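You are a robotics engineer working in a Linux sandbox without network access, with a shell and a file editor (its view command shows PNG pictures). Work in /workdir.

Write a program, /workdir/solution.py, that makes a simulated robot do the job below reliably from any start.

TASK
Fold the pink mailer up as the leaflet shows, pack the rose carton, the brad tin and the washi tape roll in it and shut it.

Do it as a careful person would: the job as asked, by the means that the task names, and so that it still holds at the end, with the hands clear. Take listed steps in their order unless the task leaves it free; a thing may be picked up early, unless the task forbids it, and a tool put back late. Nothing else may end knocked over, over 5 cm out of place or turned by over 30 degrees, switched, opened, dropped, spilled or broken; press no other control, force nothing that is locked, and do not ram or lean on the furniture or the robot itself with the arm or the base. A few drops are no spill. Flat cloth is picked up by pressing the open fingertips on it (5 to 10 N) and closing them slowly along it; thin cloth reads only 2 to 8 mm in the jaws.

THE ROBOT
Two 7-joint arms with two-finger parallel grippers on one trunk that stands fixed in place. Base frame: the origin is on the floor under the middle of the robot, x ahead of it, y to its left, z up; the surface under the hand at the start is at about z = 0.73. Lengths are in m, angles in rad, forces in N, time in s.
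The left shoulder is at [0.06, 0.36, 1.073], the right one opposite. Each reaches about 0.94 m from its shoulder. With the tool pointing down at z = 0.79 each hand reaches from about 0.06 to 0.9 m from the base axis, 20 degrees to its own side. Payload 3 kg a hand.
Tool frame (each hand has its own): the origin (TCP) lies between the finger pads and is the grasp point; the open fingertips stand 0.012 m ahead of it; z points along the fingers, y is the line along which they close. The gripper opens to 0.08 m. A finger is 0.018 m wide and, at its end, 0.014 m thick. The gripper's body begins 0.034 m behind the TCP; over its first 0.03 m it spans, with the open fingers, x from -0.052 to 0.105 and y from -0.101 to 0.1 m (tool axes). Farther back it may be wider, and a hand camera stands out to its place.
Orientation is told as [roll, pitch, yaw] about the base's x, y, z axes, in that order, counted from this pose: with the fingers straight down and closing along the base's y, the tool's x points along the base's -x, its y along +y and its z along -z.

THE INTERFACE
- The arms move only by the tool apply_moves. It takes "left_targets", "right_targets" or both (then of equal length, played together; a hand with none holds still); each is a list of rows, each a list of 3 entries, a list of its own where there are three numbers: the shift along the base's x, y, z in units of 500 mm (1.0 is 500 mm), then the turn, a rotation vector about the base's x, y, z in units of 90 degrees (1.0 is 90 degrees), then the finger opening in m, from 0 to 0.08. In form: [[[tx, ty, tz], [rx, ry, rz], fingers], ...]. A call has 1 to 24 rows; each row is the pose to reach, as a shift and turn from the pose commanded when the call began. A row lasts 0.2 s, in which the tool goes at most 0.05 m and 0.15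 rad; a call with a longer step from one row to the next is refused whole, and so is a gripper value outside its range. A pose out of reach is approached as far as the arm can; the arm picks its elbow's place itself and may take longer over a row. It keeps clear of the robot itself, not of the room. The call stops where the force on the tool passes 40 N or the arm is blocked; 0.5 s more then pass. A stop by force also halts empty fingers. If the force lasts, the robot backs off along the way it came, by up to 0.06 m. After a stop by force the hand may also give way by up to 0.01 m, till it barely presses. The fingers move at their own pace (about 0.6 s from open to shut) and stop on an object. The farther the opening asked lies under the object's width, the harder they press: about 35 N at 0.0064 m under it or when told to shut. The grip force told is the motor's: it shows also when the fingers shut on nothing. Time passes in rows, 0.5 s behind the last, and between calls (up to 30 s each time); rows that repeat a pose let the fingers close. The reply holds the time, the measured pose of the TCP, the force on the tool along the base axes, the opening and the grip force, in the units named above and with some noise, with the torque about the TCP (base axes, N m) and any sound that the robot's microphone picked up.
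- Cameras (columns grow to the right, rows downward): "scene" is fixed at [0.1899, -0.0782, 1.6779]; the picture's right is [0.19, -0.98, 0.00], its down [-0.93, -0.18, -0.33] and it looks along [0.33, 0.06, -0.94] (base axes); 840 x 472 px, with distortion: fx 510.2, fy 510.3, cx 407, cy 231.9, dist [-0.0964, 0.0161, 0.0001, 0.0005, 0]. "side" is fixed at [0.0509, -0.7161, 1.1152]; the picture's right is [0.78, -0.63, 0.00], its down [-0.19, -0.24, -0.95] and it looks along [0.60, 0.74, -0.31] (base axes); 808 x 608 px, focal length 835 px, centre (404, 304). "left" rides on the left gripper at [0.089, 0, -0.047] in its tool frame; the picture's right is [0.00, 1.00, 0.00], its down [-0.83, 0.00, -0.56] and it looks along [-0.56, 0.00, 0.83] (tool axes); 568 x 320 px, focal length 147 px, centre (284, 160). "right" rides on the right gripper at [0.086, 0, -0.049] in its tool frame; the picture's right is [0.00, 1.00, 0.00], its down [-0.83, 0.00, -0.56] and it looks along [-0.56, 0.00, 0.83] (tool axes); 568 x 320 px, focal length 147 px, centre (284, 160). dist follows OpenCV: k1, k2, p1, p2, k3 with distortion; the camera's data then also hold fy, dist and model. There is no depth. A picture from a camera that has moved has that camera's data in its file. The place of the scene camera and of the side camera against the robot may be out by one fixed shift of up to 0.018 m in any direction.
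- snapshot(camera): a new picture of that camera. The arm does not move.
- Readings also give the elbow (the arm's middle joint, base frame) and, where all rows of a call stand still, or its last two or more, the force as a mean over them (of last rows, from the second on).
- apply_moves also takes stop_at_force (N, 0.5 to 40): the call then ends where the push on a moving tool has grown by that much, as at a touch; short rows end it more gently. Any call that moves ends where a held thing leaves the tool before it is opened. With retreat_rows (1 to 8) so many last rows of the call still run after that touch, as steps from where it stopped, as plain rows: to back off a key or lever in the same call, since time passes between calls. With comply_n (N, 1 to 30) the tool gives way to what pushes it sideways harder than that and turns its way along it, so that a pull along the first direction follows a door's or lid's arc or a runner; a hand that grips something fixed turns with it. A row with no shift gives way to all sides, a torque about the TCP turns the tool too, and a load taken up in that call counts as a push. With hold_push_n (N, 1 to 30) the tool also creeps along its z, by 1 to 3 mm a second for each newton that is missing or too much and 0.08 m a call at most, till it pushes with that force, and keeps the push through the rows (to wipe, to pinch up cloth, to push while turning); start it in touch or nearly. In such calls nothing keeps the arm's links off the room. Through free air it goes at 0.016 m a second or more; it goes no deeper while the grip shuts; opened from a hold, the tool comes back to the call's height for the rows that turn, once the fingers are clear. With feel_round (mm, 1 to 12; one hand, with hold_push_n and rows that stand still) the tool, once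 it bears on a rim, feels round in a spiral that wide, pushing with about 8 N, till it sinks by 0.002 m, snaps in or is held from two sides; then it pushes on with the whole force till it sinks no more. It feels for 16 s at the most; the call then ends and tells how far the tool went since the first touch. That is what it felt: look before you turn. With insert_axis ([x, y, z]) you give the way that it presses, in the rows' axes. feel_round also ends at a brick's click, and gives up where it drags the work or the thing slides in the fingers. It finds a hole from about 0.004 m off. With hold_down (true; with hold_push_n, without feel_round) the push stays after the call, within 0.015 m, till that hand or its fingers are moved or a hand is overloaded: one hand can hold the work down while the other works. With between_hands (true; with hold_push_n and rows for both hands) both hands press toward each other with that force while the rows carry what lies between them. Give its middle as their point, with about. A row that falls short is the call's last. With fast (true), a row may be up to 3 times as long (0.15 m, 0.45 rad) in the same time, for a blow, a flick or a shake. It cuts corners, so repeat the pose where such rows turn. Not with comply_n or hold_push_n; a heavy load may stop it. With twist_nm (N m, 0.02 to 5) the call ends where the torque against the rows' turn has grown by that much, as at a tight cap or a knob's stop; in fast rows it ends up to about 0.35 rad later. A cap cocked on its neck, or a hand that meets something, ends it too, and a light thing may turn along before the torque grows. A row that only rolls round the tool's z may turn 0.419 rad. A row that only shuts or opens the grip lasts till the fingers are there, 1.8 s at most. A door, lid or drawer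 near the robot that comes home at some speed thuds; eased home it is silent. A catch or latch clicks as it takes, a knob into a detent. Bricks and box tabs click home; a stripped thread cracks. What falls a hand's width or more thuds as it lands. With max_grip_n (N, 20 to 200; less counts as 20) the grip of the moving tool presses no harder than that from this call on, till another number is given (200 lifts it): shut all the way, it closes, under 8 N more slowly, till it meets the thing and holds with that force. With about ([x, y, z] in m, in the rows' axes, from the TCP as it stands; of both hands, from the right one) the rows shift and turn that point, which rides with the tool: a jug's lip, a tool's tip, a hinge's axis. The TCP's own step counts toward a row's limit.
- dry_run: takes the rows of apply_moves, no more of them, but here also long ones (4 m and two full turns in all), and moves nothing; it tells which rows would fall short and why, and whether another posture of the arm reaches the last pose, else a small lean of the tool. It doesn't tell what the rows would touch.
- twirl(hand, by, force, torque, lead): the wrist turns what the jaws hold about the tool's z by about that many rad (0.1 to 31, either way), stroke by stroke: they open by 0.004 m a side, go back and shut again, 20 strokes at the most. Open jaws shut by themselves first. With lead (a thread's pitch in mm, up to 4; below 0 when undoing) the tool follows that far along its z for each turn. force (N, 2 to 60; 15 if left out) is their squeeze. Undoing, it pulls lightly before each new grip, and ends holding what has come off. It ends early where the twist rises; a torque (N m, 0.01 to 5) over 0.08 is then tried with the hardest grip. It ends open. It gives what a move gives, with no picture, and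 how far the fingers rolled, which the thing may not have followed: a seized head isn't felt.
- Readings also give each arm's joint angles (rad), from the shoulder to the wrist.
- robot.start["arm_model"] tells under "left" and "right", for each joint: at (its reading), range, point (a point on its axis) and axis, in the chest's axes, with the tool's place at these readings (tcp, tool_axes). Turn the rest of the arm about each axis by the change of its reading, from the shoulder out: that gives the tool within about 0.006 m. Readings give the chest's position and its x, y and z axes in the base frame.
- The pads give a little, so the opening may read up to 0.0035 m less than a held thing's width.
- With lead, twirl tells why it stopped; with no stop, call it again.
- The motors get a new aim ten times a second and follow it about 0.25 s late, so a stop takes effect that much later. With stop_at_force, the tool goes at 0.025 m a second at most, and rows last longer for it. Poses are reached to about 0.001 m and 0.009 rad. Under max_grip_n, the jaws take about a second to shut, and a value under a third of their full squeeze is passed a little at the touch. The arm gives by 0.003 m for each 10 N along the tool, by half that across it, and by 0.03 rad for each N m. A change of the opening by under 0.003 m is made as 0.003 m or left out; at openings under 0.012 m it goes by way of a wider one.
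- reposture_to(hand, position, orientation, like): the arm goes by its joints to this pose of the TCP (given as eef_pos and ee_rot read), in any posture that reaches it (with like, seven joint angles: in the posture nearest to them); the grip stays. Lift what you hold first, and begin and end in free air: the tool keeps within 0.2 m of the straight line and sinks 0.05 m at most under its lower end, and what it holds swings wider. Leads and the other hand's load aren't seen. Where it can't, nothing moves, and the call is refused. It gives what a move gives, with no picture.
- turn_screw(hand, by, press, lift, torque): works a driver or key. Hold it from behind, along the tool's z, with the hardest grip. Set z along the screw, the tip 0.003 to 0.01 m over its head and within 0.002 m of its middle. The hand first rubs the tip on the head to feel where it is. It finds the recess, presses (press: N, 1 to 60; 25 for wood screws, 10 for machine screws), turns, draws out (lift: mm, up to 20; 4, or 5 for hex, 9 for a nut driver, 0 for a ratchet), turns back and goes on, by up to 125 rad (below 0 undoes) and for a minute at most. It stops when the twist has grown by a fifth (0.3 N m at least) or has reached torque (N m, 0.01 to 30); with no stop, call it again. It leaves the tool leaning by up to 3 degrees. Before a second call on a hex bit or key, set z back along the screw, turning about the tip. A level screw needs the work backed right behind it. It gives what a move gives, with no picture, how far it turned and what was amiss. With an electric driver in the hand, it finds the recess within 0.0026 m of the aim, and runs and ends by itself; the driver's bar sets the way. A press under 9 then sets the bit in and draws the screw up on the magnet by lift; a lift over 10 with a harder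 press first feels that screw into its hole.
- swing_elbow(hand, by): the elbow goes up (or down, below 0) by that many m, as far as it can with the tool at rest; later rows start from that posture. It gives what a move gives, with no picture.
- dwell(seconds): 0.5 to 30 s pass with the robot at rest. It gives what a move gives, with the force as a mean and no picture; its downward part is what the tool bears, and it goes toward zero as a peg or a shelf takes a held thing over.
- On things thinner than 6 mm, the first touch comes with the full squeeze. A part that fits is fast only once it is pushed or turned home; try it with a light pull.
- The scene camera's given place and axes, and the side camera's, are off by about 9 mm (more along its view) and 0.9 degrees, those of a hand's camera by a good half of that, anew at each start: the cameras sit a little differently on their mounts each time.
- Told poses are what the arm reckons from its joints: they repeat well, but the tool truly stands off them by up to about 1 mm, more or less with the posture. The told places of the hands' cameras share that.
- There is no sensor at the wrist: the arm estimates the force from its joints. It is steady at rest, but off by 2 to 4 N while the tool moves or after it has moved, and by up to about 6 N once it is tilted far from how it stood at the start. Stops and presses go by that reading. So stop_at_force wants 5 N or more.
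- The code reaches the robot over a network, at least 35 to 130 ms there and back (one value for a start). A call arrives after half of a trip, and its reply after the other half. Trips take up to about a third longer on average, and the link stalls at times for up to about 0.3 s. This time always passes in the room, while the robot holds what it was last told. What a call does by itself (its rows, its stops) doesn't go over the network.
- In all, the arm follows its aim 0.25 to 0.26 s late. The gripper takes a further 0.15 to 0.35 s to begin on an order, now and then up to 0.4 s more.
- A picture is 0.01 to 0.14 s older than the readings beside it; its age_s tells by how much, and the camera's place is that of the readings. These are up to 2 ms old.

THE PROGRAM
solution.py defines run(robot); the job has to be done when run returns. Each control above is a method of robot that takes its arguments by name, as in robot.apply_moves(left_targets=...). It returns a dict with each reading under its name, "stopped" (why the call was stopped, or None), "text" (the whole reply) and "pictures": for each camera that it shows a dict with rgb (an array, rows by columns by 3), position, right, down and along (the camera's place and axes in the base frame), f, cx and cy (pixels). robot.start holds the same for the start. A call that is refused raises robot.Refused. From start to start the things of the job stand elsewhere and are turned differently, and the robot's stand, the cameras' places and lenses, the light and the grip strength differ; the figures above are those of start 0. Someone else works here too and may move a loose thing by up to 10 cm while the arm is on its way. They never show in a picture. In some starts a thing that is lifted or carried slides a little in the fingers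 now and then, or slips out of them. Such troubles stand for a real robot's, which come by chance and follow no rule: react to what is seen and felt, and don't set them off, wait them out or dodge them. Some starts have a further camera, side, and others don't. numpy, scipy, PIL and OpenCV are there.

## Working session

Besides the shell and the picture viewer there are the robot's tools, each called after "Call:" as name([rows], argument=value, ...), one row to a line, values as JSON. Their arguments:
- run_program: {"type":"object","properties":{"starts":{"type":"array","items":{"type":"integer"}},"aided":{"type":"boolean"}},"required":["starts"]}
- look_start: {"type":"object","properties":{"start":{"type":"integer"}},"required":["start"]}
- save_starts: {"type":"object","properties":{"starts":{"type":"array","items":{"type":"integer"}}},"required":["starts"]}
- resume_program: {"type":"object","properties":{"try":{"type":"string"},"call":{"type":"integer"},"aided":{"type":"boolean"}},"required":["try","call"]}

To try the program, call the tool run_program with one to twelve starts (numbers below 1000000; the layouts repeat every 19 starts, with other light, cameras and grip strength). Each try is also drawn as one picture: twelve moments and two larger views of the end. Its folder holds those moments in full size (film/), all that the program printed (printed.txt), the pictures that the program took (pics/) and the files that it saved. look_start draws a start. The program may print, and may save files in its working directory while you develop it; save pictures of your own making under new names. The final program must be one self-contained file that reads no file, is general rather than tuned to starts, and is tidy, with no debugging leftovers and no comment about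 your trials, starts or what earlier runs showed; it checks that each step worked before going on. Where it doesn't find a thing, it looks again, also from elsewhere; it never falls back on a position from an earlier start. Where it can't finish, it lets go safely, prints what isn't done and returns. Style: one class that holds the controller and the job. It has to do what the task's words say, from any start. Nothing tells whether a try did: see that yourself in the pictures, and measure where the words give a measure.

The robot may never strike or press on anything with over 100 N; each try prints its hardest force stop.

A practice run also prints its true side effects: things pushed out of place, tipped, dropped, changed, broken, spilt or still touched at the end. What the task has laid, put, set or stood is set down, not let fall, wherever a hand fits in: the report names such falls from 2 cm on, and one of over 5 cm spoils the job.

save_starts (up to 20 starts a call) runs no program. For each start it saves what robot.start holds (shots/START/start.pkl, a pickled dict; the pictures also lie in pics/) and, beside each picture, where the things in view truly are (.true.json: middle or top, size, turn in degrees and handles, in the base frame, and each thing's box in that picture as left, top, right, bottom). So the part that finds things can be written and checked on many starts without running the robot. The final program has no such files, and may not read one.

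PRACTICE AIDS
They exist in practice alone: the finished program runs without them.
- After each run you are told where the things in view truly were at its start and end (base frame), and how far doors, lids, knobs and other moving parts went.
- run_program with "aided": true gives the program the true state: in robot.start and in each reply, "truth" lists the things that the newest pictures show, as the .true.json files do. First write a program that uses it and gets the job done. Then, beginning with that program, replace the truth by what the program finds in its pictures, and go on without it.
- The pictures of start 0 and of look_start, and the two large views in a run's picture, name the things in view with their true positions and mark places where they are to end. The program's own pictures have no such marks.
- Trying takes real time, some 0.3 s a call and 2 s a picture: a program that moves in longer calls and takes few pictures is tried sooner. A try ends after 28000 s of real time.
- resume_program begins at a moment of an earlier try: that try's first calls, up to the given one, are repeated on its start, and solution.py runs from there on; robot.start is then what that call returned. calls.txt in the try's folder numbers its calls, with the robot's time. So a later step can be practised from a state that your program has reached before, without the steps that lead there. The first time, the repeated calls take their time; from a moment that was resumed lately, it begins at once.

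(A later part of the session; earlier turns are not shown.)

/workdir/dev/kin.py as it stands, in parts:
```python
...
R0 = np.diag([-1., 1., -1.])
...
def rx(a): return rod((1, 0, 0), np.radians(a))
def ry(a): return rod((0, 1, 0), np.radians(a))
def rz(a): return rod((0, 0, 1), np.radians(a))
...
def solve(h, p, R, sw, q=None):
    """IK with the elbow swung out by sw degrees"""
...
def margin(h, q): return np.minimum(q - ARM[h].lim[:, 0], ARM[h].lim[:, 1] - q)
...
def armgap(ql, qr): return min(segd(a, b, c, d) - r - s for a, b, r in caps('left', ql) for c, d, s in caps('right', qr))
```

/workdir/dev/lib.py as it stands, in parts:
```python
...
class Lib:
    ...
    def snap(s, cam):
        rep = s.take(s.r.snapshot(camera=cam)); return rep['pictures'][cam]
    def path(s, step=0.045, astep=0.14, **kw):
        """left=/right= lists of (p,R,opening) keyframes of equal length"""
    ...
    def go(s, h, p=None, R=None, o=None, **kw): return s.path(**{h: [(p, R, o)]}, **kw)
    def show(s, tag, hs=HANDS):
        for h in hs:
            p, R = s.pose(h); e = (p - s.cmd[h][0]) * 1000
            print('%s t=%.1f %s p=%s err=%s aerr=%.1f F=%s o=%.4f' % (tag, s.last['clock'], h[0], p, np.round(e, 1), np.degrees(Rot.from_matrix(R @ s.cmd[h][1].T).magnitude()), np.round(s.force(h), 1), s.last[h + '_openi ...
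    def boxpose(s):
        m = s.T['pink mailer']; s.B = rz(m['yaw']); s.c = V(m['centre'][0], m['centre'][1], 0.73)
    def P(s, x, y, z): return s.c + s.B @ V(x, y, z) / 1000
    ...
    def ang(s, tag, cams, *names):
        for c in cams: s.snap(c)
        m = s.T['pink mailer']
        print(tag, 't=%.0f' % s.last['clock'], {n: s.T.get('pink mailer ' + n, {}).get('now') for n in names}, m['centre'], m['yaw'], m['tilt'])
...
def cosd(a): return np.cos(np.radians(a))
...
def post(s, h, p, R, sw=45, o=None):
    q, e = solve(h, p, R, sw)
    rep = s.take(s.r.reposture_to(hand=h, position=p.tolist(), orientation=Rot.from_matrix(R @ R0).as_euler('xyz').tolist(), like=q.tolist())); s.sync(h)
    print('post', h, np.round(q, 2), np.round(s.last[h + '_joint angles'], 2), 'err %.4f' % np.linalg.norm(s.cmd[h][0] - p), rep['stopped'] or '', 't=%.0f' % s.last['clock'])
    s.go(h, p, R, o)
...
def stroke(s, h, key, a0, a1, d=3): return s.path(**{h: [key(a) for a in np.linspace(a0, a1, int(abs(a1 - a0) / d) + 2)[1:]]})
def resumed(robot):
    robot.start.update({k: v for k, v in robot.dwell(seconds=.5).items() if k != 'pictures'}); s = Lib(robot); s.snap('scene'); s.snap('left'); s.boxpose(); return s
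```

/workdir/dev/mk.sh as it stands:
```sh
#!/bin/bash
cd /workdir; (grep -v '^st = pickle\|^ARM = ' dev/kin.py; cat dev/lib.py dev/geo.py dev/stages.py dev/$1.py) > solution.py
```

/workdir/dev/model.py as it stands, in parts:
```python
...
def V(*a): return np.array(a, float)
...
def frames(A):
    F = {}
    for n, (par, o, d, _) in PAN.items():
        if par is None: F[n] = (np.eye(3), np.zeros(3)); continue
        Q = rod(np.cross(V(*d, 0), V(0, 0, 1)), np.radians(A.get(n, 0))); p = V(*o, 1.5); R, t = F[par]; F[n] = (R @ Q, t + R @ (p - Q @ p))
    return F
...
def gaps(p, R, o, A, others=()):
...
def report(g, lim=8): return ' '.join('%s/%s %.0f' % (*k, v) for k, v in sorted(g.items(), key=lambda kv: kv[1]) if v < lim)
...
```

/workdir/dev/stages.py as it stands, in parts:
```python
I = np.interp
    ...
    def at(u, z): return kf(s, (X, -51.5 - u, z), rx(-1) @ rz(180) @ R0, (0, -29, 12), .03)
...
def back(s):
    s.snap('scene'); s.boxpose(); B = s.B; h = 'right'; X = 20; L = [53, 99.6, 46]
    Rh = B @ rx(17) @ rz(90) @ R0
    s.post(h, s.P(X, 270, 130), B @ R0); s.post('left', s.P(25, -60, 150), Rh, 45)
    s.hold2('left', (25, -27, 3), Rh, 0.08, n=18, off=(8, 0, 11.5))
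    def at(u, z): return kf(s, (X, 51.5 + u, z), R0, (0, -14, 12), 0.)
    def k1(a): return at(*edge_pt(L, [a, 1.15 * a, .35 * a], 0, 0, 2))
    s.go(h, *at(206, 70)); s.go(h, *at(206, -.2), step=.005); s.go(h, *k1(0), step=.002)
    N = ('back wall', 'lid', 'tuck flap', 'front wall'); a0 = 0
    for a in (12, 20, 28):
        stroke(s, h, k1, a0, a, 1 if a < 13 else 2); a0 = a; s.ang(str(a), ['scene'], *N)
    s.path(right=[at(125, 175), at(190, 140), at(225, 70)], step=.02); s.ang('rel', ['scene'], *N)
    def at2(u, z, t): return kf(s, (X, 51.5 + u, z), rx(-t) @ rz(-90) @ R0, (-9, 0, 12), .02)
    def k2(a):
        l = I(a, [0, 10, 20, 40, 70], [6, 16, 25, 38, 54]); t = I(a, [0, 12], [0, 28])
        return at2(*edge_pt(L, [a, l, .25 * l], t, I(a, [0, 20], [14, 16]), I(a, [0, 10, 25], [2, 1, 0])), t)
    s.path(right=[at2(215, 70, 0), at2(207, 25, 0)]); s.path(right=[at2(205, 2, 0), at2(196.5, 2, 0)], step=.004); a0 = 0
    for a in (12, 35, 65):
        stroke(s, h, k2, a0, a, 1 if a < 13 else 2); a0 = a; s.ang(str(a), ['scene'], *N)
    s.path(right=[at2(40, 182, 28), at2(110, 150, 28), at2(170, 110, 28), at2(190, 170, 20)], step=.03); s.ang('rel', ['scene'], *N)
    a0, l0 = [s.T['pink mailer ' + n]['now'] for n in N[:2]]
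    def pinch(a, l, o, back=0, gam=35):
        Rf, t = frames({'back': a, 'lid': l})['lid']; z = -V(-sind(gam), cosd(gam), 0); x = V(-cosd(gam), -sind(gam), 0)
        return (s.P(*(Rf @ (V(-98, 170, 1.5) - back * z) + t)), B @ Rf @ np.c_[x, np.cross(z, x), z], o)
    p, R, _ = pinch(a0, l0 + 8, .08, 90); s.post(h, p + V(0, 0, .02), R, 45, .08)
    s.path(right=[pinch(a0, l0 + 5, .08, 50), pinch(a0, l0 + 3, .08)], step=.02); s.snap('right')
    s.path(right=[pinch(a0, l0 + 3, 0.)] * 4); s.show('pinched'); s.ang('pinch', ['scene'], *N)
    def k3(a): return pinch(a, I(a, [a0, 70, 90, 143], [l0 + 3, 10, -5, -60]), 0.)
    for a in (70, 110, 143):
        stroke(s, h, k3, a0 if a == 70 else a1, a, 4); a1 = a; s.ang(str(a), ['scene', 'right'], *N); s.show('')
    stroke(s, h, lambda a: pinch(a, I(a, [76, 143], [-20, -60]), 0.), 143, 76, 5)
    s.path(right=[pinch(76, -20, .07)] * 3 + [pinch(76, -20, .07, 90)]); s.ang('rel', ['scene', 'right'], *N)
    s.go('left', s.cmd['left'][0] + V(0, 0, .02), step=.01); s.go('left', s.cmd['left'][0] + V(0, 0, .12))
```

```bash
cd /workdir; ls runs/020_start13/pics | grep png | tr '\n' ' '; ls runs/020_start13/film; sed -n 70,95p runs/020_start13/calls.txt; head -5 runs/020_start13/printed.txt
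```

```text
040_scene.png 041_left.png 042_scene.png 065_scene.png 067_scene.png 069_scene.png 071_scene.png 076_scene.png 078_scene.png 080_scene.png 082_scene.png 087_right.png 089_scene.png 091_scene.png 092_right.png 094_scene.png 095_right.png 097_scene.png 098_right.png 102_scene.png 103_right.png 00_47s.png
01_50s.png
02_61s.png
03_73s.png
04_78s.png
05_83s.png
06_95s.png
07_102s.png
08_110s.png
09_116s.png
10_126s.png
11_128s.png
70 105.4 s reposture_to
71 106.7 s apply_moves
72 108.5 s apply_moves
73 108.5 s snapshot
74 110.0 s apply_moves
75 110.1 s snapshot
76 112.5 s apply_moves
77 112.6 s snapshot
78 112.7 s snapshot
79 115.5 s apply_moves
80 115.6 s snapshot
81 115.8 s snapshot
82 118.2 s apply_moves
83 118.3 s snapshot
84 118.4 s snapshot
85 121.8 s apply_moves
86 125.6 s apply_moves
87 125.7 s snapshot
88 125.8 s snapshot
89 127.0 s apply_moves
90 128.2 s apply_moves
post right [-1.47  0.8   1.42  2.54 -1.16  0.88 -2.41] [-1.47  0.78  1.42  2.54 -1.14  0.87 -2.42] err 0.0005  t=53
post left [-0.64  0.83  1.27  2.35 -1.14  0.59 -0.01] [-0.63  0.8   1.25  2.36 -1.1   0.56 -0.03] err 0.0006  t=55
hold left 7.0 [ 3.2 -3.9 20.2] [-0.1 -0.3  8.9]
12 t=76 {'back wall': 11.0, 'lid': 14.1, 'tuck flap': 5.1, 'front wall': 71.1} [0.475, -0.06, 0.731] -173.0 0
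20 t=78 {'back wall': -0.0, 'lid': 6.1, 'tuck flap': 0.5, 'front wall': 71.1} [0.475, -0.06, 0.731] -173.0 0
```

View /workdir/runs/020_start13/film.png

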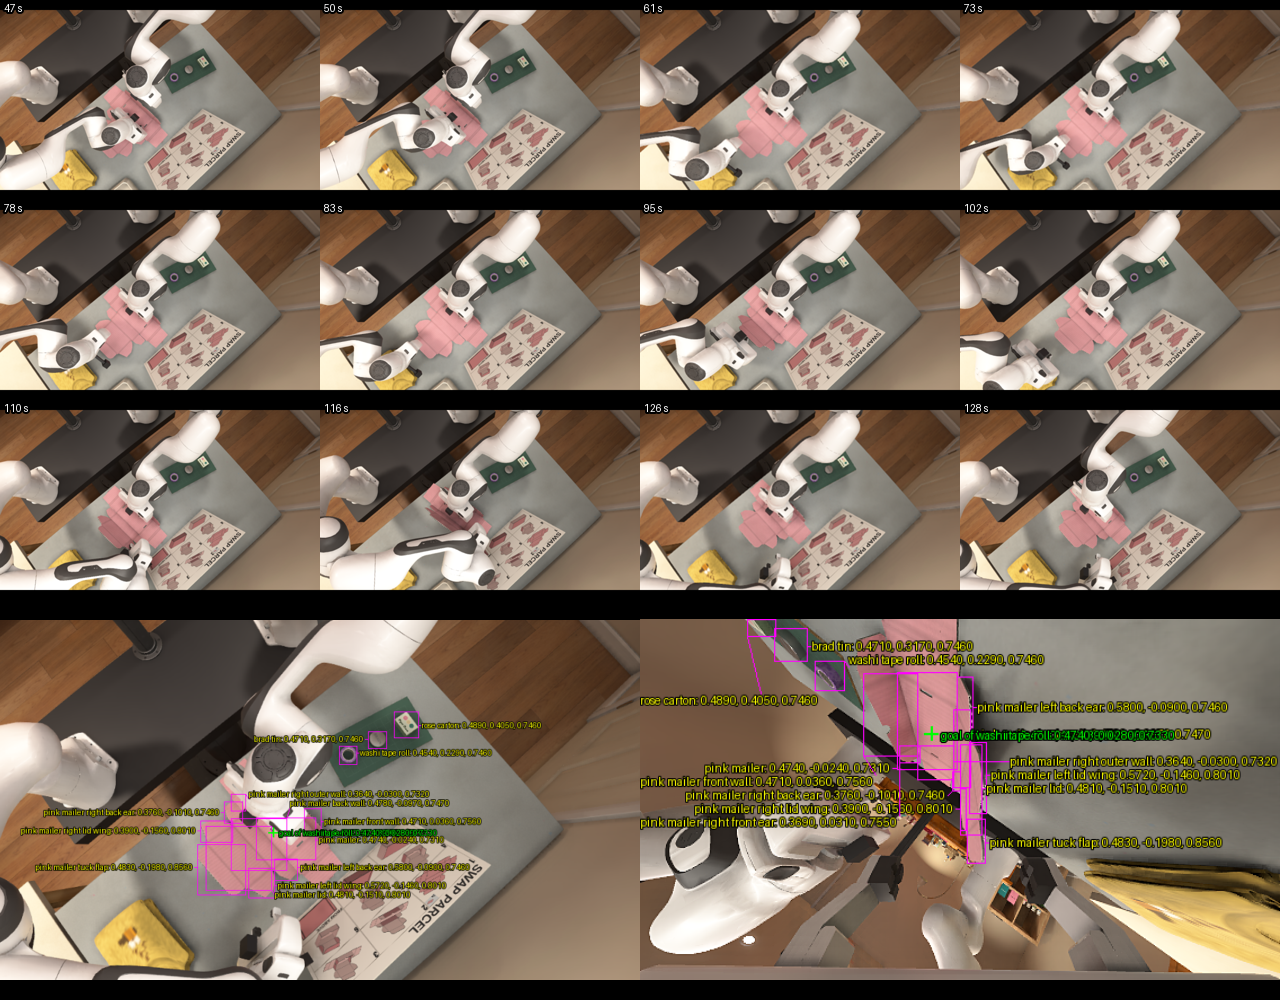

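```bash
cd /workdir; python3 - <<'E'
s=open('dev/stages.py').read()
s=s.replace("step=.03); s.ang('rel', ['scene'], *N)","step=.03); s.ang('rel', ['scene', 'left', 'right'], *N)")
s=s.replace("s.path(right=[pinch(a0, l0 + 3, 0.)] * 4)","s.path(right=[pinch(a0, l0 + 3, o) for o in (.06, .045, .03, .02, .012, 0, 0, 0)])")
s=s.replace("for a in (12, 20, 28):","for a in (12, 22):").replace("at(125, 175), at(190, 140), at(225, 70)","at(190, 140), at(225, 70)")
s=s.replace("s.ang(str(a), ['scene'], *N)","s.ang(str(a), ['scene', 'right'], *N)")
open('dev/stages.py','w').write(s)
E
dev/mk.sh e9
```

```text
(no output)
```

Call:
resume_program(try="017_start13", call=30, aided=true)

```text
start 13: the program ran to its end; ended at 126 s after 64 calls; force stops 0; side effects: none; picture: runs/021_start13/film.png
truly, at the start (base frame, m): pink mailer middle [0.475, -0.059, 0.731], turned -173.0 degrees; rose carton middle [0.489, 0.405, 0.746], turned -5.0 degrees; pink mailer inside top [0.476, -0.063, 0.733], turned -173.0 degrees; brad tin middle [0.471, 0.317, 0.746], turned -11.0 degrees; washi tape roll middle [0.454, 0.229, 0.746], turned -11.0 degrees; small project board middle [0.471, 0.317, 0.733], turned -11.0 degrees; pink mailer right outer wall middle [0.366, -0.072, 0.731], turned to -0.0 degrees (shut 90.0, open 0.0); pink mailer right front ear middle [0.365, 0.005, 0.731], turned to -0.0 degrees (shut 90.0, open 0.0); pink mailer right wall top middle [0.336, -0.076, 0.731], turned to -0.0 degrees (shut 90.0, open 0.0); pink mailer front wall middle [0.466, 0.018, 0.731], turned to 0.0 degrees (shut 90.0, open 0.0); pink mailer right back ear middle [0.383, -0.147, 0.731], turned to 0.0 degrees (shut 90.0, open 0.0); pink mailer right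 inner wall middle [0.307, -0.079, 0.731], turned to -0.0 degrees (shut 90.0, open 0.0); pink mailer back wall middle [0.484, -0.137, 0.731], turned to -0.0 degrees (shut 90.0, open 0.0); pink mailer left outer wall middle [0.584, -0.046, 0.731], turned to -0.0 degrees (shut 90.0, open 0.0); pink mailer left front ear middle [0.568, 0.029, 0.731], turned to -0.0 degrees (shut 90.0, open 0.0); pink mailer right lid wing middle [0.403, -0.224, 0.731], turned to 0.0 degrees (shut 90.0, open 0.0)
truly, at the end (base frame, m): pink mailer middle [0.475, -0.06, 0.731], turned -173.0 degrees; rose carton middle [0.489, 0.405, 0.746], turned -5.0 degrees; pink mailer inside top [0.476, -0.064, 0.733], turned -173.0 degrees; brad tin middle [0.471, 0.317, 0.746], turned -11.0 degrees; washi tape roll middle [0.454, 0.229, 0.746], turned -11.0 degrees; pink mailer left lid wing middle [0.58, -0.16, 0.814], turned to 0.3 degrees (shut 90.0, open 0.0); pink mailer front wall middle [0.468, -0.001, 0.756], turned to 71.1 degrees (shut 90.0, open 0.0); pink mailer right front ear middle [0.366, -0.014, 0.755], turned to -1.0 degrees (shut 90.0, open 0.0); pink mailer lid middle [0.489, -0.171, 0.814], turned to -17.3 degrees (shut 90.0, open 0.0); pink mailer tuck flap middle [0.495, -0.222, 0.865], turned to 1.3 degrees (shut 90.0, open 0.0); pink mailer back wall middle [0.483, -0.124, 0.755], turned to 62.2 degrees (shut 90.0, open 0.0); pink mailer right lid wing middle [0.399, -0.183, 0.814], turned to -0.0 degrees (shut 90.0, open 0.0); pink mailer right back ear middle [0.382, -0.136, 0.754], turned to -0.1 degrees (shut 90.0, open 0.0); pink mailer left back ear middle [0.585, -0.11, 0.754], turned to -0.1 degrees (shut 90.0, open 0.0); pink mailer right outer wall middle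 [0.366, -0.074, 0.732], turned to 0.5 degrees (shut 90.0, open 0.0); pink mailer left front ear middle [0.569, 0.012, 0.755], turned to -1.0 degrees (shut 90.0, open 0.0)
truly, parts that move: pink mailer right outer wall turns from 90 (shut) to 0 (open) degrees: -0 at the start, -0 to 0.5 on the way, 0.5 at the end; pink mailer right front ear turns from 90 (shut) to 0 (open) degrees: -0 at the start, -1 to -0 on the way, -1 at the end; pink mailer right wall top turns from 90 (shut) to 0 (open) degrees: -0 at the start, -0 to -0 on the way, -0 at the end; pink mailer front wall turns from 90 (shut) to 0 (open) degrees: 0 at the start, 0 to 71.2 on the way, 71.1 at the end; pink mailer right back ear turns from 90 (shut) to 0 (open) degrees: 0 at the start, -0.1 to 0 on the way, -0.1 at the end; pink mailer right inner wall turns from 90 (shut) to 0 (open) degrees: -0 at the start, -0 to -0 on the way, -0 at the end; pink mailer back wall turns from 90 (shut) to 0 (open) degrees: -0 at the start, -0 to 132.7 on the way, 62.2 at the end; pink mailer left outer wall turns from 90 (shut) to 0 (open) degrees: -0 at the start, -0 to 0.5 on the way, 0.5 at the end
0.8   1.42  2.54 -1.16  0.88 -2.41] [-1.47  0.79  1.42  2.53 -1.14  0.88 -2.42] err 0.0005  t=53
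post left [-0.64  0.83  1.27  2.35 -1.14  0.59 -0.01] [-0.63  0.8   1.25  2.36 -1.09  0.56 -0.04] err 0.0003  t=55
hold left 6.0 [ 1.4 -4.1 19.5] [ 0.  -0.1  7.9]
12 t=75 {'back wall': 11.7, 'lid': 13.4, 'tuck flap': 4.4, 'front wall': 71.2} [0.475, -0.06, 0.731] -173.0 0
22 t=77 {'back wall': -0.0, 'lid': 7.1, 'tuck flap': 0.6, 'front wall': 71.1} [0.475, -0.06, 0.731] -173.0 0
rel t=80 {'back wall': -0.0, 'lid': 7.1, 'tuck flap': 0.6, 'front wall': 71.1} [0.475, -0.06, 0.731] -173.0 0
12 t=89 {'back wall': 9.7, 'lid': 21.9, 'tuck flap': 1.7, 'front wall': 71.1} [0.476, -0.06, 0.731] -173.0 0
35 t=92 {'back wall': 36.9, 'lid': 33.2, 'tuck flap': 4.1, 'front wall': 71.1} [0.476, -0.06, 0.731] -173.0 0
65 t=96 {'back wall': 81.2, 'lid': 32.6, 'tuck flap': 3.2, 'front wall': 71.1} [0.476, -0.06, 0.731] -173.0 0
rel t=99 {'back wall': 35.8, 'lid': 32.6, 'tuck flap': 1.5, 'front wall': 71.1} [0.476, -0.06, 0.731] -173.0 0
post right [-0.41  1.02  0.98  1.34 -0.38  1.69 -2.77] [-0.4   1.    0.96  1.34 -0.37  1.68 -2.78] err 0.0003  t=103
pinched t=109.3 l p=[ 0.4477 -0.0411  0.7482] err=[ 0.3 -0.6  7.9] aerr=0.2 F=[ 1.1  2.5 18.3] o=0.0797
pinched t=109.3 r p=[ 0.5855 -0.1614  0.8243] err=[-0.8  1.1 -0.3] aerr=0.6 F=[-1.   0.4 -1. ] o=0.0029
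pinch t=109 {'back wall': 41.5, 'lid': 28.4, 'tuck flap': 1.3, 'front wall': 71.1} [0.476, -0.061, 0.731] -173.0 0
70 t=112 {'back wall': 67.1, 'lid': 11.4, 'tuck flap': 1.3, 'front wall': 71.1} [0.476, -0.061, 0.733] -173.0 2
 t=111.8 l p=[ 0.448  -0.0409  0.7491] err=[ 0.6 -0.4  8.8] aerr=0.2 F=[ 2.2  2.  19.9] o=0.0797
 t=111.8 r p=[ 0.5819 -0.1291  0.8457] err=[-0.2 -0.7 -0.1] aerr=0.4 F=[ 2.2 -2.3 -4.3] o=0.0029
110 t=115 {'back wall': 100.8, 'lid': -14.4, 'tuck flap': 1.3, 'front wall': 71.1} [0.476, -0.06, 0.732] -172.0 1
 t=114.9 l p=[ 0.4482 -0.0402  0.7486] err=[0.8 0.3 8.3] aerr=0.8 F=[ 0.9  4.3 18.1] o=0.0797
 t=114.9 r p=[ 0.5786 -0.0903  0.8466] err=[ 1.5 -2.6  0.1] aerr=1.0 F=[ 4.5 -6.1 -3.3] o=0.0029
143 t=118 {'back wall': 132.7, 'lid': -47.5, 'tuck flap': 1.3, 'front wall': 71.1} [0.477, -0.059, 0.731] -172.0 0
 t=117.5 l p=[ 0.4483 -0.0401  0.7483] err=[0.9 0.4 8. ] aerr=0.8 F=[ 1.7  5.  17.8] o=0.0797
 t=117.5 r p=[ 0.5755 -0.0659  0.8324] err=[ 1.1 -0.7  4. ] aerr=0.8 F=[ 0.6 -6.1  4.2] o=0.0029
rel t=124 {'back wall': 62.4, 'lid': -17.3, 'tuck flap': 1.3, 'front wall': 71.1} [0.476, -0.061, 0.731] -173.0 0
```

```bash
cd /workdir
cat > dev/t5.py <<'E'
from model import *
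from kin import *
sind=lambda a:np.sin(np.radians(a)); cosd=lambda a:np.cos(np.radians(a)); I=np.interp
def holder(w,X=-48,lean=20):
    Rf,t=frames({'front':w})['front']; return Rf@V(X,-51.5-40,1.5)+t, rx(90-w)@ry(-lean)@R0, 3
def sup(R,o,n,f):
    nl=n@R; return V(9*np.clip(nl[0]*4,-1,1), (f*o/2+f*7)+7*np.clip(nl[1]*4,-1,1) if f else (o/2+14)*np.clip(nl[1]*4,-1,1), 12)
def back(e,w):
    r=I(e,[0,60,135],[36,33,30]); h=I(e,[0,60,135],[26,26,30])
    Rf,t=frames({'back':w,'bearR':e})['bearR']; c=Rf@V(80+r,51.5+h,0)+t
    psi=I(e,[0,15,75,135],[0,0,75,85]); tilt=I(e,[0,30,75,100,135],[30,28,10,8,12]); o=I(e,[0,75,110],[60,60,20])
    R=rz(-psi)@ry(tilt)@rz(180)@R0
    return c-R@sup(R,o,Rf@V(0,0,1),-1),R,o
def front(e,w):
    Rf,t=frames({'front':w,'fearR':e})['fearR']; c=Rf@V(80+33,-51.5-26,0)+t
    R=ry(I(e,[0,90,135],[15,15,8]))@rz(-80)@rz(180)@R0
    return c-R@sup(R,0,Rf@V(0,0,1),0),R,0
H=holder(88); print(H[0], report(gaps(*H,{'front':88,'back':72,'lid':-20}),15))
for e in (0,15,30,45,60,75,90,105,120,140):
    w=I(e,[0,20,60,90,135],[72,80,80,72,64]); k=back(e,w); A={'front':88,'back':w,'bearR':e,'lid':-20}
    print('B',e,np.round(k[0]),report(gaps(*k,A,[H]),10))
for e in (0,15,30,45,60,75,90,105,120,140):
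    k=front(e,88); A={'front':88,'back':72,'bearR':72,'fearR':e,'lid':-20}
    print('F',e,np.round(k[0]),report(gaps(*k,A,[H]),10))
for c in ((.40,-.08),(.47,-.08),(.55,-.25)):
  B=rz(-90); C=V(*c,.73); qh,_=solve('left',C+B@H[0]/1000,B@H[1],40)
  for sw in (10,25,40):
    out=[]
    for k in (back(0,72),back(75,80),back(140,64),front(0,88),front(140,88)):
        q,e=solve('right',C+B@k[0]/1000,B@k[1],sw); m=margin('right',q); out.append('j%d %.2f q6=%.2f g%.2f'%(m.argmin()+1,m.min(),q[5],armgap(qh,q)))
    print(c,sw,out)
E
cd dev; python3 t5.py
```

```text
[-48.         -52.89597987  41.47563308] f-/front -0 f+/front -0 body/front 11 body/fearL 13 f-/fearL 14 f+/fearL 14
B 0 [127.  31.  33.] f-/bearR -4 body2/wingR 9
B 15 [128.  19.  35.] f-/bearR -1 body2/wingR 9
B 30 [114.   8.  36.] f-/bearR -0 f+/fearR 1
B 45 [95.  4. 40.] f-/bearR -1 f+/front 1 f+/fearR 4 body/fearR 10
B 60 [76.  7. 43.] f-/bearR -1 body2/hand -1
B 75 [62. 18. 47.] body2/hand -13 f-/bearR -1 body/hand -0
B 90 [63. 16. 48.] body2/hand -11 f-/bearR -0 body/hand 0
B 105 [63. 20. 49.] body2/hand -5 body/hand 1 f-/bearR 1
B 120 [58. 26. 49.] body2/hand -7 body/hand -3 f-/bearR 0 f+/bearR 8
B 140 [49. 34. 47.] body2/hand -13 body/hand -8 f-/bearR 0 f+/bearR 5
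F 0 [109. -64.  41.] f-/fearR -1 f+/fearR 0 f+/front 10
F 15 [122. -53.  38.] f+/fearR -1 f-/fearR 1
F 30 [127. -44.  36.] f+/fearR -1 f-/fearR 5
F 45 [122. -37.  36.] f+/fearR -1 f-/fearR 8
F 60 [116. -31.  36.] f+/fearR -1
F 75 [108. -27.  36.] f+/fearR -1
F 90 [ 99. -23.  36.] f+/fearR -1
F 105 [ 88. -14.  37.] f+/fearR -2
F 120 [ 79. -12.  38.] f+/fearR -1 body2/hand 5 body/hand 8
F 140 [ 69. -19.  38.] body2/hand -8 f+/fearR -1 body/hand 5
(0.4, -0.08) 10 ['j4 0.47 q6=0.34 g0.17', 'j4 0.48 q6=0.18 g0.07', 'j7 0.45 q6=0.22 g0.06', 'j4 0.31 q6=0.04 g0.07', 'j4 0.33 q6=0.04 g0.09']
(0.4, -0.08) 25 ['j4 0.43 q6=0.11 g0.16', 'j4 0.49 q6=0.41 g0.07', 'j7 0.42 q6=0.45 g0.06', 'j4 0.30 q6=0.14 g0.14', 'j4 0.41 q6=0.28 g0.09']
(0.4, -0.08) 40 ['j4 0.43 q6=0.12 g0.20', 'j4 0.49 q6=0.64 g0.07', 'j7 0.43 q6=0.68 g0.06', 'j4 0.28 q6=0.37 g0.14', 'j4 0.43 q6=0.52 g0.09']
(0.47, -0.08) 10 ['j4 0.63 q6=0.37 g0.16', 'j4 0.61 q6=0.19 g0.07', 'j4 0.68 q6=0.23 g0.06', 'j4 0.37 q6=0.07 g0.07', 'j4 0.47 q6=0.12 g0.09']
(0.47, -0.08) 25 ['j4 0.56 q6=0.17 g0.15', 'j4 0.65 q6=0.41 g0.07', 'j7 0.63 q6=0.45 g0.06', 'j4 0.39 q6=0.15 g0.14', 'j4 0.55 q6=0.32 g0.09']
(0.47, -0.08) 40 ['j4 0.58 q6=0.19 g0.20', 'j4 0.66 q6=0.64 g0.07', 'j7 0.61 q6=0.67 g0.06', 'j4 0.42 q6=0.39 g0.14', 'j4 0.59 q6=0.54 g0.09']
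(0.55, -0.25) 10 ['j4 0.85 q6=0.59 g0.16', 'j4 0.66 q6=0.15 g0.07', 'j4 0.72 q6=0.17 g0.06', 'j4 0.46 q6=0.24 g0.08', 'j4 0.58 q6=0.25 g0.05']
(0.55, -0.25) 25 ['j4 0.82 q6=0.48 g0.15', 'j4 0.72 q6=0.36 g0.07', 'j4 0.77 q6=0.38 g0.06', 'j4 0.48 q6=0.29 g0.14', 'j4 0.64 q6=0.39 g0.09']
(0.55, -0.25) 40 ['j2 0.81 q6=0.52 g0.16', 'j4 0.74 q6=0.58 g0.07', 'j4 0.79 q6=0.60 g0.06', 'j4 0.54 q6=0.49 g0.14', 'j4 0.68 q6=0.59 g0.09']
```

```bash
cd /workdir/dev; python3 - <<'E'
s=open('t5.py').read()
s=s.replace("X=-48,lean=20","X=-58,lean=30").replace("tilt=I(e,[0,30,75,100,135],[30,28,10,8,12]); o=I(e,[0,75,110],[60,60,20])","tilt=I(e,[0,30,75,100,135],[30,28,15,15,18]); o=I(e,[0,15,45,100],[60,60,36,0])").replace("[15,15,8]","[15,15,18]")
s=s[:s.index('for c in')]
open('t5.py','w').write(s)
E
python3 t5.py
```

```text
[-58.         -52.89597987  41.47563308] f-/front -0 f+/front -0 f-/fearL 2 f+/fearL 2 body/fearL 7 body/front 11
B 0 [127.  31.  33.] f-/bearR -4 body2/wingR 9
B 15 [128.  19.  35.] f-/bearR -1 body2/wingR 9
B 30 [116.  13.  36.] f-/bearR -0
B 45 [102.  13.  40.] f-/bearR -1 body/fearR 9
B 60 [91. 15. 42.] f-/bearR -1
B 75 [83. 22. 46.] f-/bearR -1
B 90 [81. 19. 47.] f-/bearR -0 f+/bearR 0
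B 105 [75. 21. 48.] f+/bearR -8 f-/bearR 1
B 120 [68. 26. 48.] f+/bearR -7 f-/bearR 0 cam/front 9 body2/hand 9 cam/fearR 10
B 140 [59. 34. 46.] f+/bearR -5 f-/bearR 0 cam/front 3 body2/hand 3 cam/fearR 4
F 0 [109. -64.  41.] f-/fearR -1 f+/fearR 0 f+/front 10
F 15 [122. -53.  38.] f+/fearR -1 f-/fearR 1
F 30 [127. -44.  36.] f+/fearR -1 f-/fearR 5
F 45 [122. -37.  36.] f+/fearR -1 f-/fearR 8
F 60 [116. -31.  36.] f+/fearR -1
F 75 [108. -27.  36.] f+/fearR -1
F 90 [ 99. -23.  36.] f+/fearR -1
F 105 [ 89. -14.  37.] f+/fearR -1
F 120 [ 80. -12.  36.] f+/fearR -0
F 140 [ 71. -19.  36.] f+/fearR -0
```

```bash
cd /workdir/dev; python3 - <<'E'
s=open('t5.py').read()
s=s.replace("[30,28,15,15,18]); o=I(e,[0,15,45,100],[60,60,36,0])","[30,28,12,10,10]); o=I(e,[0,15,45,90,120],[60,60,36,24,24])").replace("R=rz(-psi)@ry(tilt)","R=ry(I(e,[45,110],[0,15]))@rz(-psi)@ry(tilt)")
s=s.replace("for e in (0,15,30,45,60,75,90,105,120,140):\n    k=front","for e in ():\n    k=front")
open('t5.py','w').write(s)
E
python3 t5.py; grep -n "" ../runs/021_start13/calls.txt | sed -n '82,94p'
```

```text
[-58.         -52.89597987  41.47563308] f-/front -0 f+/front -0 f-/fearL 2 f+/fearL 2 body/fearL 7 body/front 11
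B 0 [127.  31.  33.] f-/bearR -4 body2/wingR 9
B 15 [128.  19.  35.] f-/bearR -1 body2/wingR 9
B 30 [116.  13.  36.] f-/bearR -0
B 45 [102.  13.  40.] f-/bearR -1 body/fearR 9
B 60 [89. 14. 43.] f-/bearR -1
B 75 [78. 22. 48.] f-/bearR 0
B 90 [74. 19. 50.] f-/bearR -0
B 105 [66. 20. 51.] f-/bearR 1
B 120 [59. 26. 52.] f-/bearR 0
B 140 [50. 34. 50.] f-/bearR 0 f+/bearR 8
82:82 112.0 s snapshot
83:83 114.9 s apply_moves
84:84 115.0 s snapshot
85:85 115.1 s snapshot
86:86 117.5 s apply_moves
87:87 117.6 s snapshot
88:88 117.7 s snapshot
89:89 121.1 s apply_moves
90:90 123.5 s apply_moves
91:91 123.6 s snapshot
92:92 123.7 s snapshot
93:93 124.9 s apply_moves
94:94 126.1 s apply_moves
```

```bash
cd /workdir; cat >> dev/stages.py <<'E'
MX = np.diag([-1., 1, 1]); MY = np.diag([1., -1, 1])
def W(s, g, k):
    p, R, o = k
    if g < 0: p = MX @ p; R = MX @ R @ MY
    return (s.P(*p), s.B @ R, o / 1000)
def holder(w, o, up=0, X=-58, lean=30, h=40):
    Rf, t = frames({'front': w})['front']; R = rx(90 - w) @ ry(-lean) @ R0
    return Rf @ V(X, -51.5 - h, 1.5) + t - up * R[:, 2], R, o
def sup(R, o, n, f):
    nl = n @ R; return V(9 * np.clip(nl[0] * 4, -1, 1), (f * o / 2 + f * 7) + 7 * np.clip(nl[1] * 4, -1, 1) if f else (o / 2 + 14) * np.clip(nl[1] * 4, -1, 1), 12)
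def kback(e, w, off=0, up=0):
    r = I(e, [0, 60, 135], [36, 33, 30]); h = I(e, [0, 60, 135], [26, 26, 30])
    Rf, t = frames({'back': w, 'bearR': e})['bearR']; c = Rf @ V(80 + r, 51.5 + h, -off) + t
    psi = I(e, [0, 15, 75, 135], [0, 0, 75, 85]); tilt = I(e, [0, 30, 75, 100, 135], [30, 28, 12, 10, 10]); o = I(e, [0, 15, 45, 90, 120], [60, 60, 36, 24, 24])
    R = ry(I(e, [45, 110], [0, 15])) @ rz(-psi) @ ry(tilt) @ rz(180) @ R0
    return c - R @ sup(R, o, Rf @ V(0, 0, 1), -1) + V(0, 0, up), R, o
def kfront(e, w, off=0, up=0):
    Rf, t = frames({'front': w, 'fearR': e})['fearR']; c = Rf @ V(80 + 33, -51.5 - 26, -off) + t
    R = ry(I(e, [0, 90, 135], [15, 15, 18])) @ rz(-80) @ rz(180) @ R0
    return c - R @ sup(R, 0, Rf @ V(0, 0, 1), 0) + V(0, 0, up), R, 0
def grab(s, g, w=71, **kw):
    h = 'left' if g > 0 else 'right'; p, R, o = W(s, g, holder(w, 40, 90, **kw)); s.post(h, p + V(0, 0, .03), R, 40, o)
    s.path(**{h: [W(s, g, holder(w, 40, 50, **kw)), W(s, g, holder(w, 40, **kw))]}, step=.015)
    s.path(**{h: [W(s, g, holder(w, o, **kw)) for o in (25, 12, 0, 0, 0)]}); s.path(**{h: [W(s, g, holder(a, 0, **kw)) for a in np.linspace(w, 88, 5)]}); s.show('grab', [h])
def ungrab(s, g, w=73, **kw):
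    h = 'left' if g > 0 else 'right'
    s.path(**{h: [W(s, g, holder(a, 0, **kw)) for a in np.linspace(88, w, 5)] + [W(s, g, holder(w, 30, **kw))] * 4 + [W(s, g, holder(w, 30, 110, **kw))]}, step=.02)
def carry(s, g, c, yaw):
    h = 'left' if g > 0 else 'right'; y0 = np.degrees(np.arctan2(s.B[1, 0], s.B[0, 0])); y0 += 360 * round((yaw - y0) / 360); c0 = s.c; keys = []
    for t in np.linspace(0, 1, 20)[1:]: s.B = rz(y0 + (yaw - y0) * t); s.c = c0 + (V(*c, .73) - c0) * t; keys.append(W(s, g, holder(88, 0)))
    s.path(**{h: keys}); s.show('carried', [h])
def ears(s, g):
    h = 'right' if g > 0 else 'left'; n = 'right' if g > 0 else 'left'; N = ('back wall', 'front wall', n + ' back ear', n + ' front ear'); cams = ['scene', 'left', 'right']
    def kb(e, **kw): return W(s, g, kback(e, I(e, [0, 20, 60, 90, 135], [72, 80, 80, 72, 64]), **kw))
    p, R, o = kb(0, off=14); out = s.B @ V(g * .05, 0, .07); s.post(h, p + out + V(0, 0, .03), R, 40, o)
    s.path(**{h: [(p + out * [1, 1, .3], R, o), (p, R, o), kb(0)]}, step=.015); a0 = 0
    for e in (45, 90, 143): stroke(s, h, kb, a0, e, 5); a0 = e; s.ang(str(e), cams, *N)
    stroke(s, h, kb, 143, 75, 8); s.go(h, *kb(75, off=6, up=70)); s.ang('rel', cams, *N)
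    def kq(e, **kw): return W(s, g, kfront(e, 88, **kw))
    s.path(**{h: [kq(0, off=8, up=70), kq(0, off=8)]}, step=.025)
    stroke(s, h, kq, 0, 143, 5); s.ang('max', cams, *N); s.show(''); stroke(s, h, kq, 143, 60, 8); s.go(h, *kq(60, up=110)); s.ang('rel', cams, *N)
E
cat > dev/e10.py <<'E'
def run(robot):
    s = resumed(robot); B = s.B; h = 'right'; N = ('back wall', 'lid', 'front wall')
    s.B = B = rz(-173); s.c = V(.475, -.059, .73); s.cmd['left'][0] = s.cmd['left'][0] - V(0, 0, .008); s.cmd['right'][2] = 0
    def pinch(a, l, o, back=0, gam=35):
        Rf, t = frames({'back': a, 'lid': l})['lid']; z = -V(-sind(gam), cosd(gam), 0); x = V(-cosd(gam), -sind(gam), 0)
        return (s.P(*(Rf @ (V(-98, 170, 1.5) - back * z) + t)), B @ Rf @ np.c_[x, np.cross(z, x), z], o)
    for a in (148, 153, 158): s.go(h, *pinch(a, 83 - a, 0), step=.003); s.ang(str(a), ['scene', 'right'], *N); s.show('')
    stroke(s, h, lambda a: pinch(a, I(a, [72, 158], [-22, -75]), 0.), 158, 72, 5)
    s.path(right=[pinch(72, -22, .07)] * 3 + [pinch(72, -22, .07, 90)]); s.ang('rel', ['scene', 'right'], *N)
    s.go('left', s.cmd['left'][0] + V(0, 0, .02), step=.01); s.go('left', s.cmd['left'][0] + V(0, 0, .12))
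    s.go(h, s.cmd[h][0] + V(0, -.05, .12)); s.post(h, V(.45, -.40, 1.0), rz(90) @ R0, 40)
    s.snap('scene'); s.boxpose(); grab(s, 1); carry(s, 1, (.45, -.08), -90); s.ang('carried', ['scene'], *N); ears(s, 1)
    s.go('right', s.cmd['right'][0] + V(0, -.1, .03)); ungrab(s, 1); s.go('left', s.cmd['left'][0] + V(0, .1, .03))
    s.snap('scene'); s.boxpose(); grab(s, -1, 73); ears(s, -1)
E
dev/mk.sh e10
```

```text
(no output)
```

Call:
resume_program(try="021_start13", call=86, aided=true)

```text
start 13: the program crashed; ended at 193 s after 62 calls; force stops 0; side effects: none; picture: runs/022_start13/film.png
truly, at the start (base frame, m): pink mailer middle [0.475, -0.059, 0.731], turned -173.0 degrees; rose carton middle [0.489, 0.405, 0.746], turned -5.0 degrees; pink mailer inside top [0.476, -0.063, 0.733], turned -173.0 degrees; brad tin middle [0.471, 0.317, 0.746], turned -11.0 degrees; washi tape roll middle [0.454, 0.229, 0.746], turned -11.0 degrees; small project board middle [0.471, 0.317, 0.733], turned -11.0 degrees; pink mailer right outer wall middle [0.366, -0.072, 0.731], turned to -0.0 degrees (shut 90.0, open 0.0); pink mailer right front ear middle [0.365, 0.005, 0.731], turned to -0.0 degrees (shut 90.0, open 0.0); pink mailer right wall top middle [0.336, -0.076, 0.731], turned to -0.0 degrees (shut 90.0, open 0.0); pink mailer front wall middle [0.466, 0.018, 0.731], turned to 0.0 degrees (shut 90.0, open 0.0); pink mailer right back ear middle [0.383, -0.147, 0.731], turned to 0.0 degrees (shut 90.0, open 0.0); pink mailer right inner wall middle [0.307, -0.079, 0.731], turned to -0.0 degrees (shut 90.0, open 0.0); pink mailer back wall middle [0.484, -0.137, 0.731], turned to -0.0 degrees (shut 90.0, open 0.0); pink mailer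 left outer wall middle [0.584, -0.046, 0.731], turned to -0.0 degrees (shut 90.0, open 0.0); pink mailer left front ear middle [0.568, 0.029, 0.731], turned to -0.0 degrees (shut 90.0, open 0.0); pink mailer right lid wing middle [0.403, -0.224, 0.731], turned to 0.0 degrees (shut 90.0, open 0.0)
truly, at the end (base frame, m): pink mailer middle [0.45, -0.079, 0.731], turned -90.0 degrees; rose carton middle [0.489, 0.405, 0.746], turned -5.0 degrees; pink mailer inside top [0.454, -0.079, 0.733], turned -90.0 degrees; brad tin middle [0.471, 0.317, 0.746], turned -11.0 degrees; washi tape roll middle [0.454, 0.229, 0.746], turned -11.0 degrees; pink mailer left front ear middle [0.39, 0.023, 0.755], turned to -1.0 degrees (shut 90.0, open 0.0); pink mailer front wall middle [0.39, -0.079, 0.756], turned to 71.3 degrees (shut 90.0, open 0.0); pink mailer left outer wall middle [0.45, 0.031, 0.732], turned to 0.3 degrees (shut 90.0, open 0.0); pink mailer left wall top middle [0.45, 0.061, 0.732], turned to -0.0 degrees (shut 90.0, open 0.0); pink mailer left inner wall middle [0.45, 0.09, 0.732], turned to -0.0 degrees (shut 90.0, open 0.0); pink mailer left back ear middle [0.515, 0.023, 0.753], turned to -8.6 degrees (shut 90.0, open 0.0); pink mailer back wall middle [0.512, -0.079, 0.756], turned to 65.5 degrees (shut 90.0, open 0.0); pink mailer right front ear middle [0.41, -0.166, 0.762], turned to 71.4 degrees (shut 90.0, open 0.0); pink mailer right back ear middle [0.492, -0.167, 0.763], turned to 70.0 degrees (shut 90.0, open 0.0); pink mailer left lid wing middle [0.563, 0.012, 0.811], turned to 0.4 degrees (shut 90.0, open 0.0); pink mailer right inner wall middle [0.449, -0.248, 0.732], turned to -0.0 degrees (shut 90.0, open 0.0)
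truly, parts that move: pink mailer right outer wall turns from 90 (shut) to 0 (open) degrees: -0 at the start, -0 to 0.4 on the way, 0.1 at the end; pink mailer right front ear turns from 90 (shut) to 0 (open) degrees: -0 at the start, -1 to 138.3 on the way, 71.4 at the end; pink mailer right wall top turns from 90 (shut) to 0 (open) degrees: -0 at the start, -0 to -0 on the way, -0 at the end; pink mailer front wall turns from 90 (shut) to 0 (open) degrees: 0 at the start, 0 to 87.7 on the way, 71.3 at the end; pink mailer right back ear turns from 90 (shut) to 0 (open) degrees: 0 at the start, -23.6 to 135.9 on the way, 70 at the end; pink mailer right inner wall turns from 90 (shut) to 0 (open) degrees: -0 at the start, -0 to -0 on the way, -0 at the end; pink mailer back wall turns from 90 (shut) to 0 (open) degrees: -0 at the start, -0 to 145.3 on the way, 65.5 at the end; pink mailer left outer wall turns from 90 (shut) to 0 (open) degrees: -0 at the start, -0 to 0.4 on the way, 0.3 at the end
143
grab t=151.1 l p=[0.526  0.0003 0.7718] err=[-0.1  0.7  0.3] aerr=0.3 F=[-1.1  4.5 -2.2] o=0.0029
carried t=155.6 l p=[ 0.3973 -0.0211  0.7713] err=[ 0.2  0.9 -0.2] aerr=0.3 F=[ 2.1  4.3 -0.7] o=0.0029
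carried t=156 {'back wall': 71.3, 'lid': -27.0, 'front wall': 87.3} [0.45, -0.078, 0.732] -90.0 0
post right [-1.35  0.73  1.27  2.6  -0.45  0.41 -1.29] [-1.35  0.73  1.27  2.6  -0.45  0.41 -1.29] err 0.0004  t=158
45 t=164 {'back wall': 85.0, 'front wall': 87.3, 'right back ear': 40.0, 'right front ear': -1.0} [0.45, -0.079, 0.732] -90.0 0
90 t=168 {'back wall': 77.7, 'front wall': 87.2, 'right back ear': 86.7, 'right front ear': -1.0} [0.45, -0.079, 0.732] -90.0 0
143 t=171 {'back wall': 61.7, 'front wall': 86.7, 'right back ear': 135.7, 'right front ear': -1.0} [0.451, -0.078, 0.732] -90.0 0
rel t=175 {'back wall': 63.1, 'front wall': 87.1, 'right back ear': 70.0, 'right front ear': -1.0} [0.45, -0.079, 0.732] -90.0 0
max t=185 {'back wall': 64.4, 'front wall': 87.1, 'right back ear': 70.0, 'right front ear': 138.3} [0.45, -0.079, 0.732] -90.0 1
 t=184.7 l p=[ 0.397  -0.0213  0.7716] err=[-0.1  0.7  0.1] aerr=0.5 F=[0.2 1.7 0.4] o=0.0029
 t=184.7 r p=[ 0.4301 -0.1502  0.7665] err=[ 0.2 -0.3  0.6] aerr=0.4 F=[ 0.7 -0.7 -1.8] o=0.0000
rel t=189 {'back wall': 65.0, 'front wall': 87.2, 'right back ear': 70.0, 'right front ear': 71.5} [0.45, -0.079, 0.732] -90.0 0
   SHORT
       []
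    t=193.2 l p=[ 0.3866 -0.019   0.7779] err=[ 27.6 -52.  -83. ] aerr=0.5 F=[ 1.  -0.1  0.9] o=0.0300
[[0.361, 0.641, 0.412, 2.585, -0.04, -0.576, -0.981]]
Traceback (most recent call last):
  File "solution.py", line 303, in run
    s.go('right', s.cmd['right'][0] + V(0, -.1, .03)); ungrab(s, 1); s.go('left', s.cmd['left'][0] + V(0, .1, .03))
                                                       ~~~~~~^^^^^^
  File "solution.py", line 276, in ungrab
    s.path(**{h: [W(s, g, holder(a, 0, **kw)) for a in np.linspace(88, w, 5)] + [W(s, g, holder(w, 30, **kw))] * 4 + [W(s, g, holder(w, 30, 110, **kw))]}, step=.02)
    ~~~~~~^^^^^^^^^^^^^^^^^^^^^^^^^^^^^^^^^^^^^^^^^^^^^^^^^^^^^^^^^^^^^^^^^^^^^^^^^^^^^^^^^^^^^^^^^^^^^^^^^^^^^^^^^^^^^^^^^^^^^^^^^^^^^^^^^^^^^^^^^^^^^^^^^^^^^^^^^^
  File "solution.py", line 123, in path
    raise SystemError('short')
SystemError: short
```

```bash
cd /workdir; head -16 runs/022_start13/printed.txt | cut -c1-190; ls runs/022_start13/pics | grep png | tr '\n' ' '
```

```text
148 t=120 {'back wall': 139.2, 'lid': -54.5, 'front wall': 71.1} [0.477, -0.059, 0.731] -172.0 0
 t=120.0 l p=[ 0.4481 -0.0402  0.7481] err=[0. 0. 8.] aerr=0.1 F=[ 1.6  5.4 17.5] o=0.0797
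 t=120.0 r p=[ 0.575  -0.0622  0.828 ] err=[ 0.9 -0.6  3.4] aerr=0.3 F=[ 3.6 -6.3  9. ] o=0.0029
153 t=121 {'back wall': 142.4, 'lid': -58.2, 'front wall': 71.1} [0.477, -0.059, 0.731] -172.0 0
 t=121.2 l p=[ 0.4481 -0.0401  0.7482] err=[0.  0.1 8.1] aerr=0.6 F=[ 1.2  6.4 17.5] o=0.0797
 t=121.2 r p=[ 0.5751 -0.0609  0.8257] err=[ 1.3 -1.6  5.1] aerr=0.2 F=[ 0.6 -9.  15.2] o=0.0029
158 t=122 {'back wall': 145.3, 'lid': -61.4, 'front wall': 71.1} [0.477, -0.059, 0.731] -172.0 0
 t=122.5 l p=[ 0.4481 -0.04    0.7482] err=[0.  0.2 8.1] aerr=1.0 F=[ 1.2  7.  16.9] o=0.0797
 t=122.5 r p=[ 0.5748 -0.0598  0.8235] err=[ 1.3 -2.4  7.1] aerr=0.4 F=[ -2.3 -12.2  22.4] o=0.0029
rel t=129 {'back wall': 73.1, 'lid': -24.9, 'front wall': 71.1} [0.476, -0.061, 0.731] -173.0 0
post right [-2.16  0.75  2.08  2.61 -0.74  1.08 -1.11] [-2.12  0.78  2.05  2.61 -0.78  1.11 -1.07] err 0.0010  t=138
post left [-0.41  0.89  0.97  1.8  -0.19  1.08 -2.54] [-0.42  0.89  0.98  1.8  -0.2   1.08 -2.53] err 0.0004  t=143
grab t=151.1 l p=[0.526  0.0003 0.7718] err=[-0.1  0.7  0.3] aerr=0.3 F=[-1.1  4.5 -2.2] o=0.0029
carried t=155.6 l p=[ 0.3973 -0.0211  0.7713] err=[ 0.2  0.9 -0.2] aerr=0.3 F=[ 2.1  4.3 -0.7] o=0.0029
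carried t=156 {'back wall': 71.3, 'lid': -27.0, 'front wall': 87.3} [0.45, -0.078, 0.732] -90.0 0
post right [-1.35  0.73  1.27  2.6  -0.45  0.41 -1.29] [-1.35  0.73  1.27  2.6  -0.45  0.41 -1.29] err 0.0004  t=158
108_scene.png 109_left.png 111_scene.png 112_right.png 114_scene.png 115_right.png 117_scene.png 118_right.png 122_scene.png 123_right.png 130_scene.png 139_scene.png 145_scene.png 146_left.png 147_right.png 149_scene.png 150_left.png 151_right.png 153_scene.png 154_left.png 155_right.png 158_scene.png 159_left.png 160_right.png 165_scene.png 166_left.png 167_right.png 170_scene.png 171_left.png 172_right.png 
```

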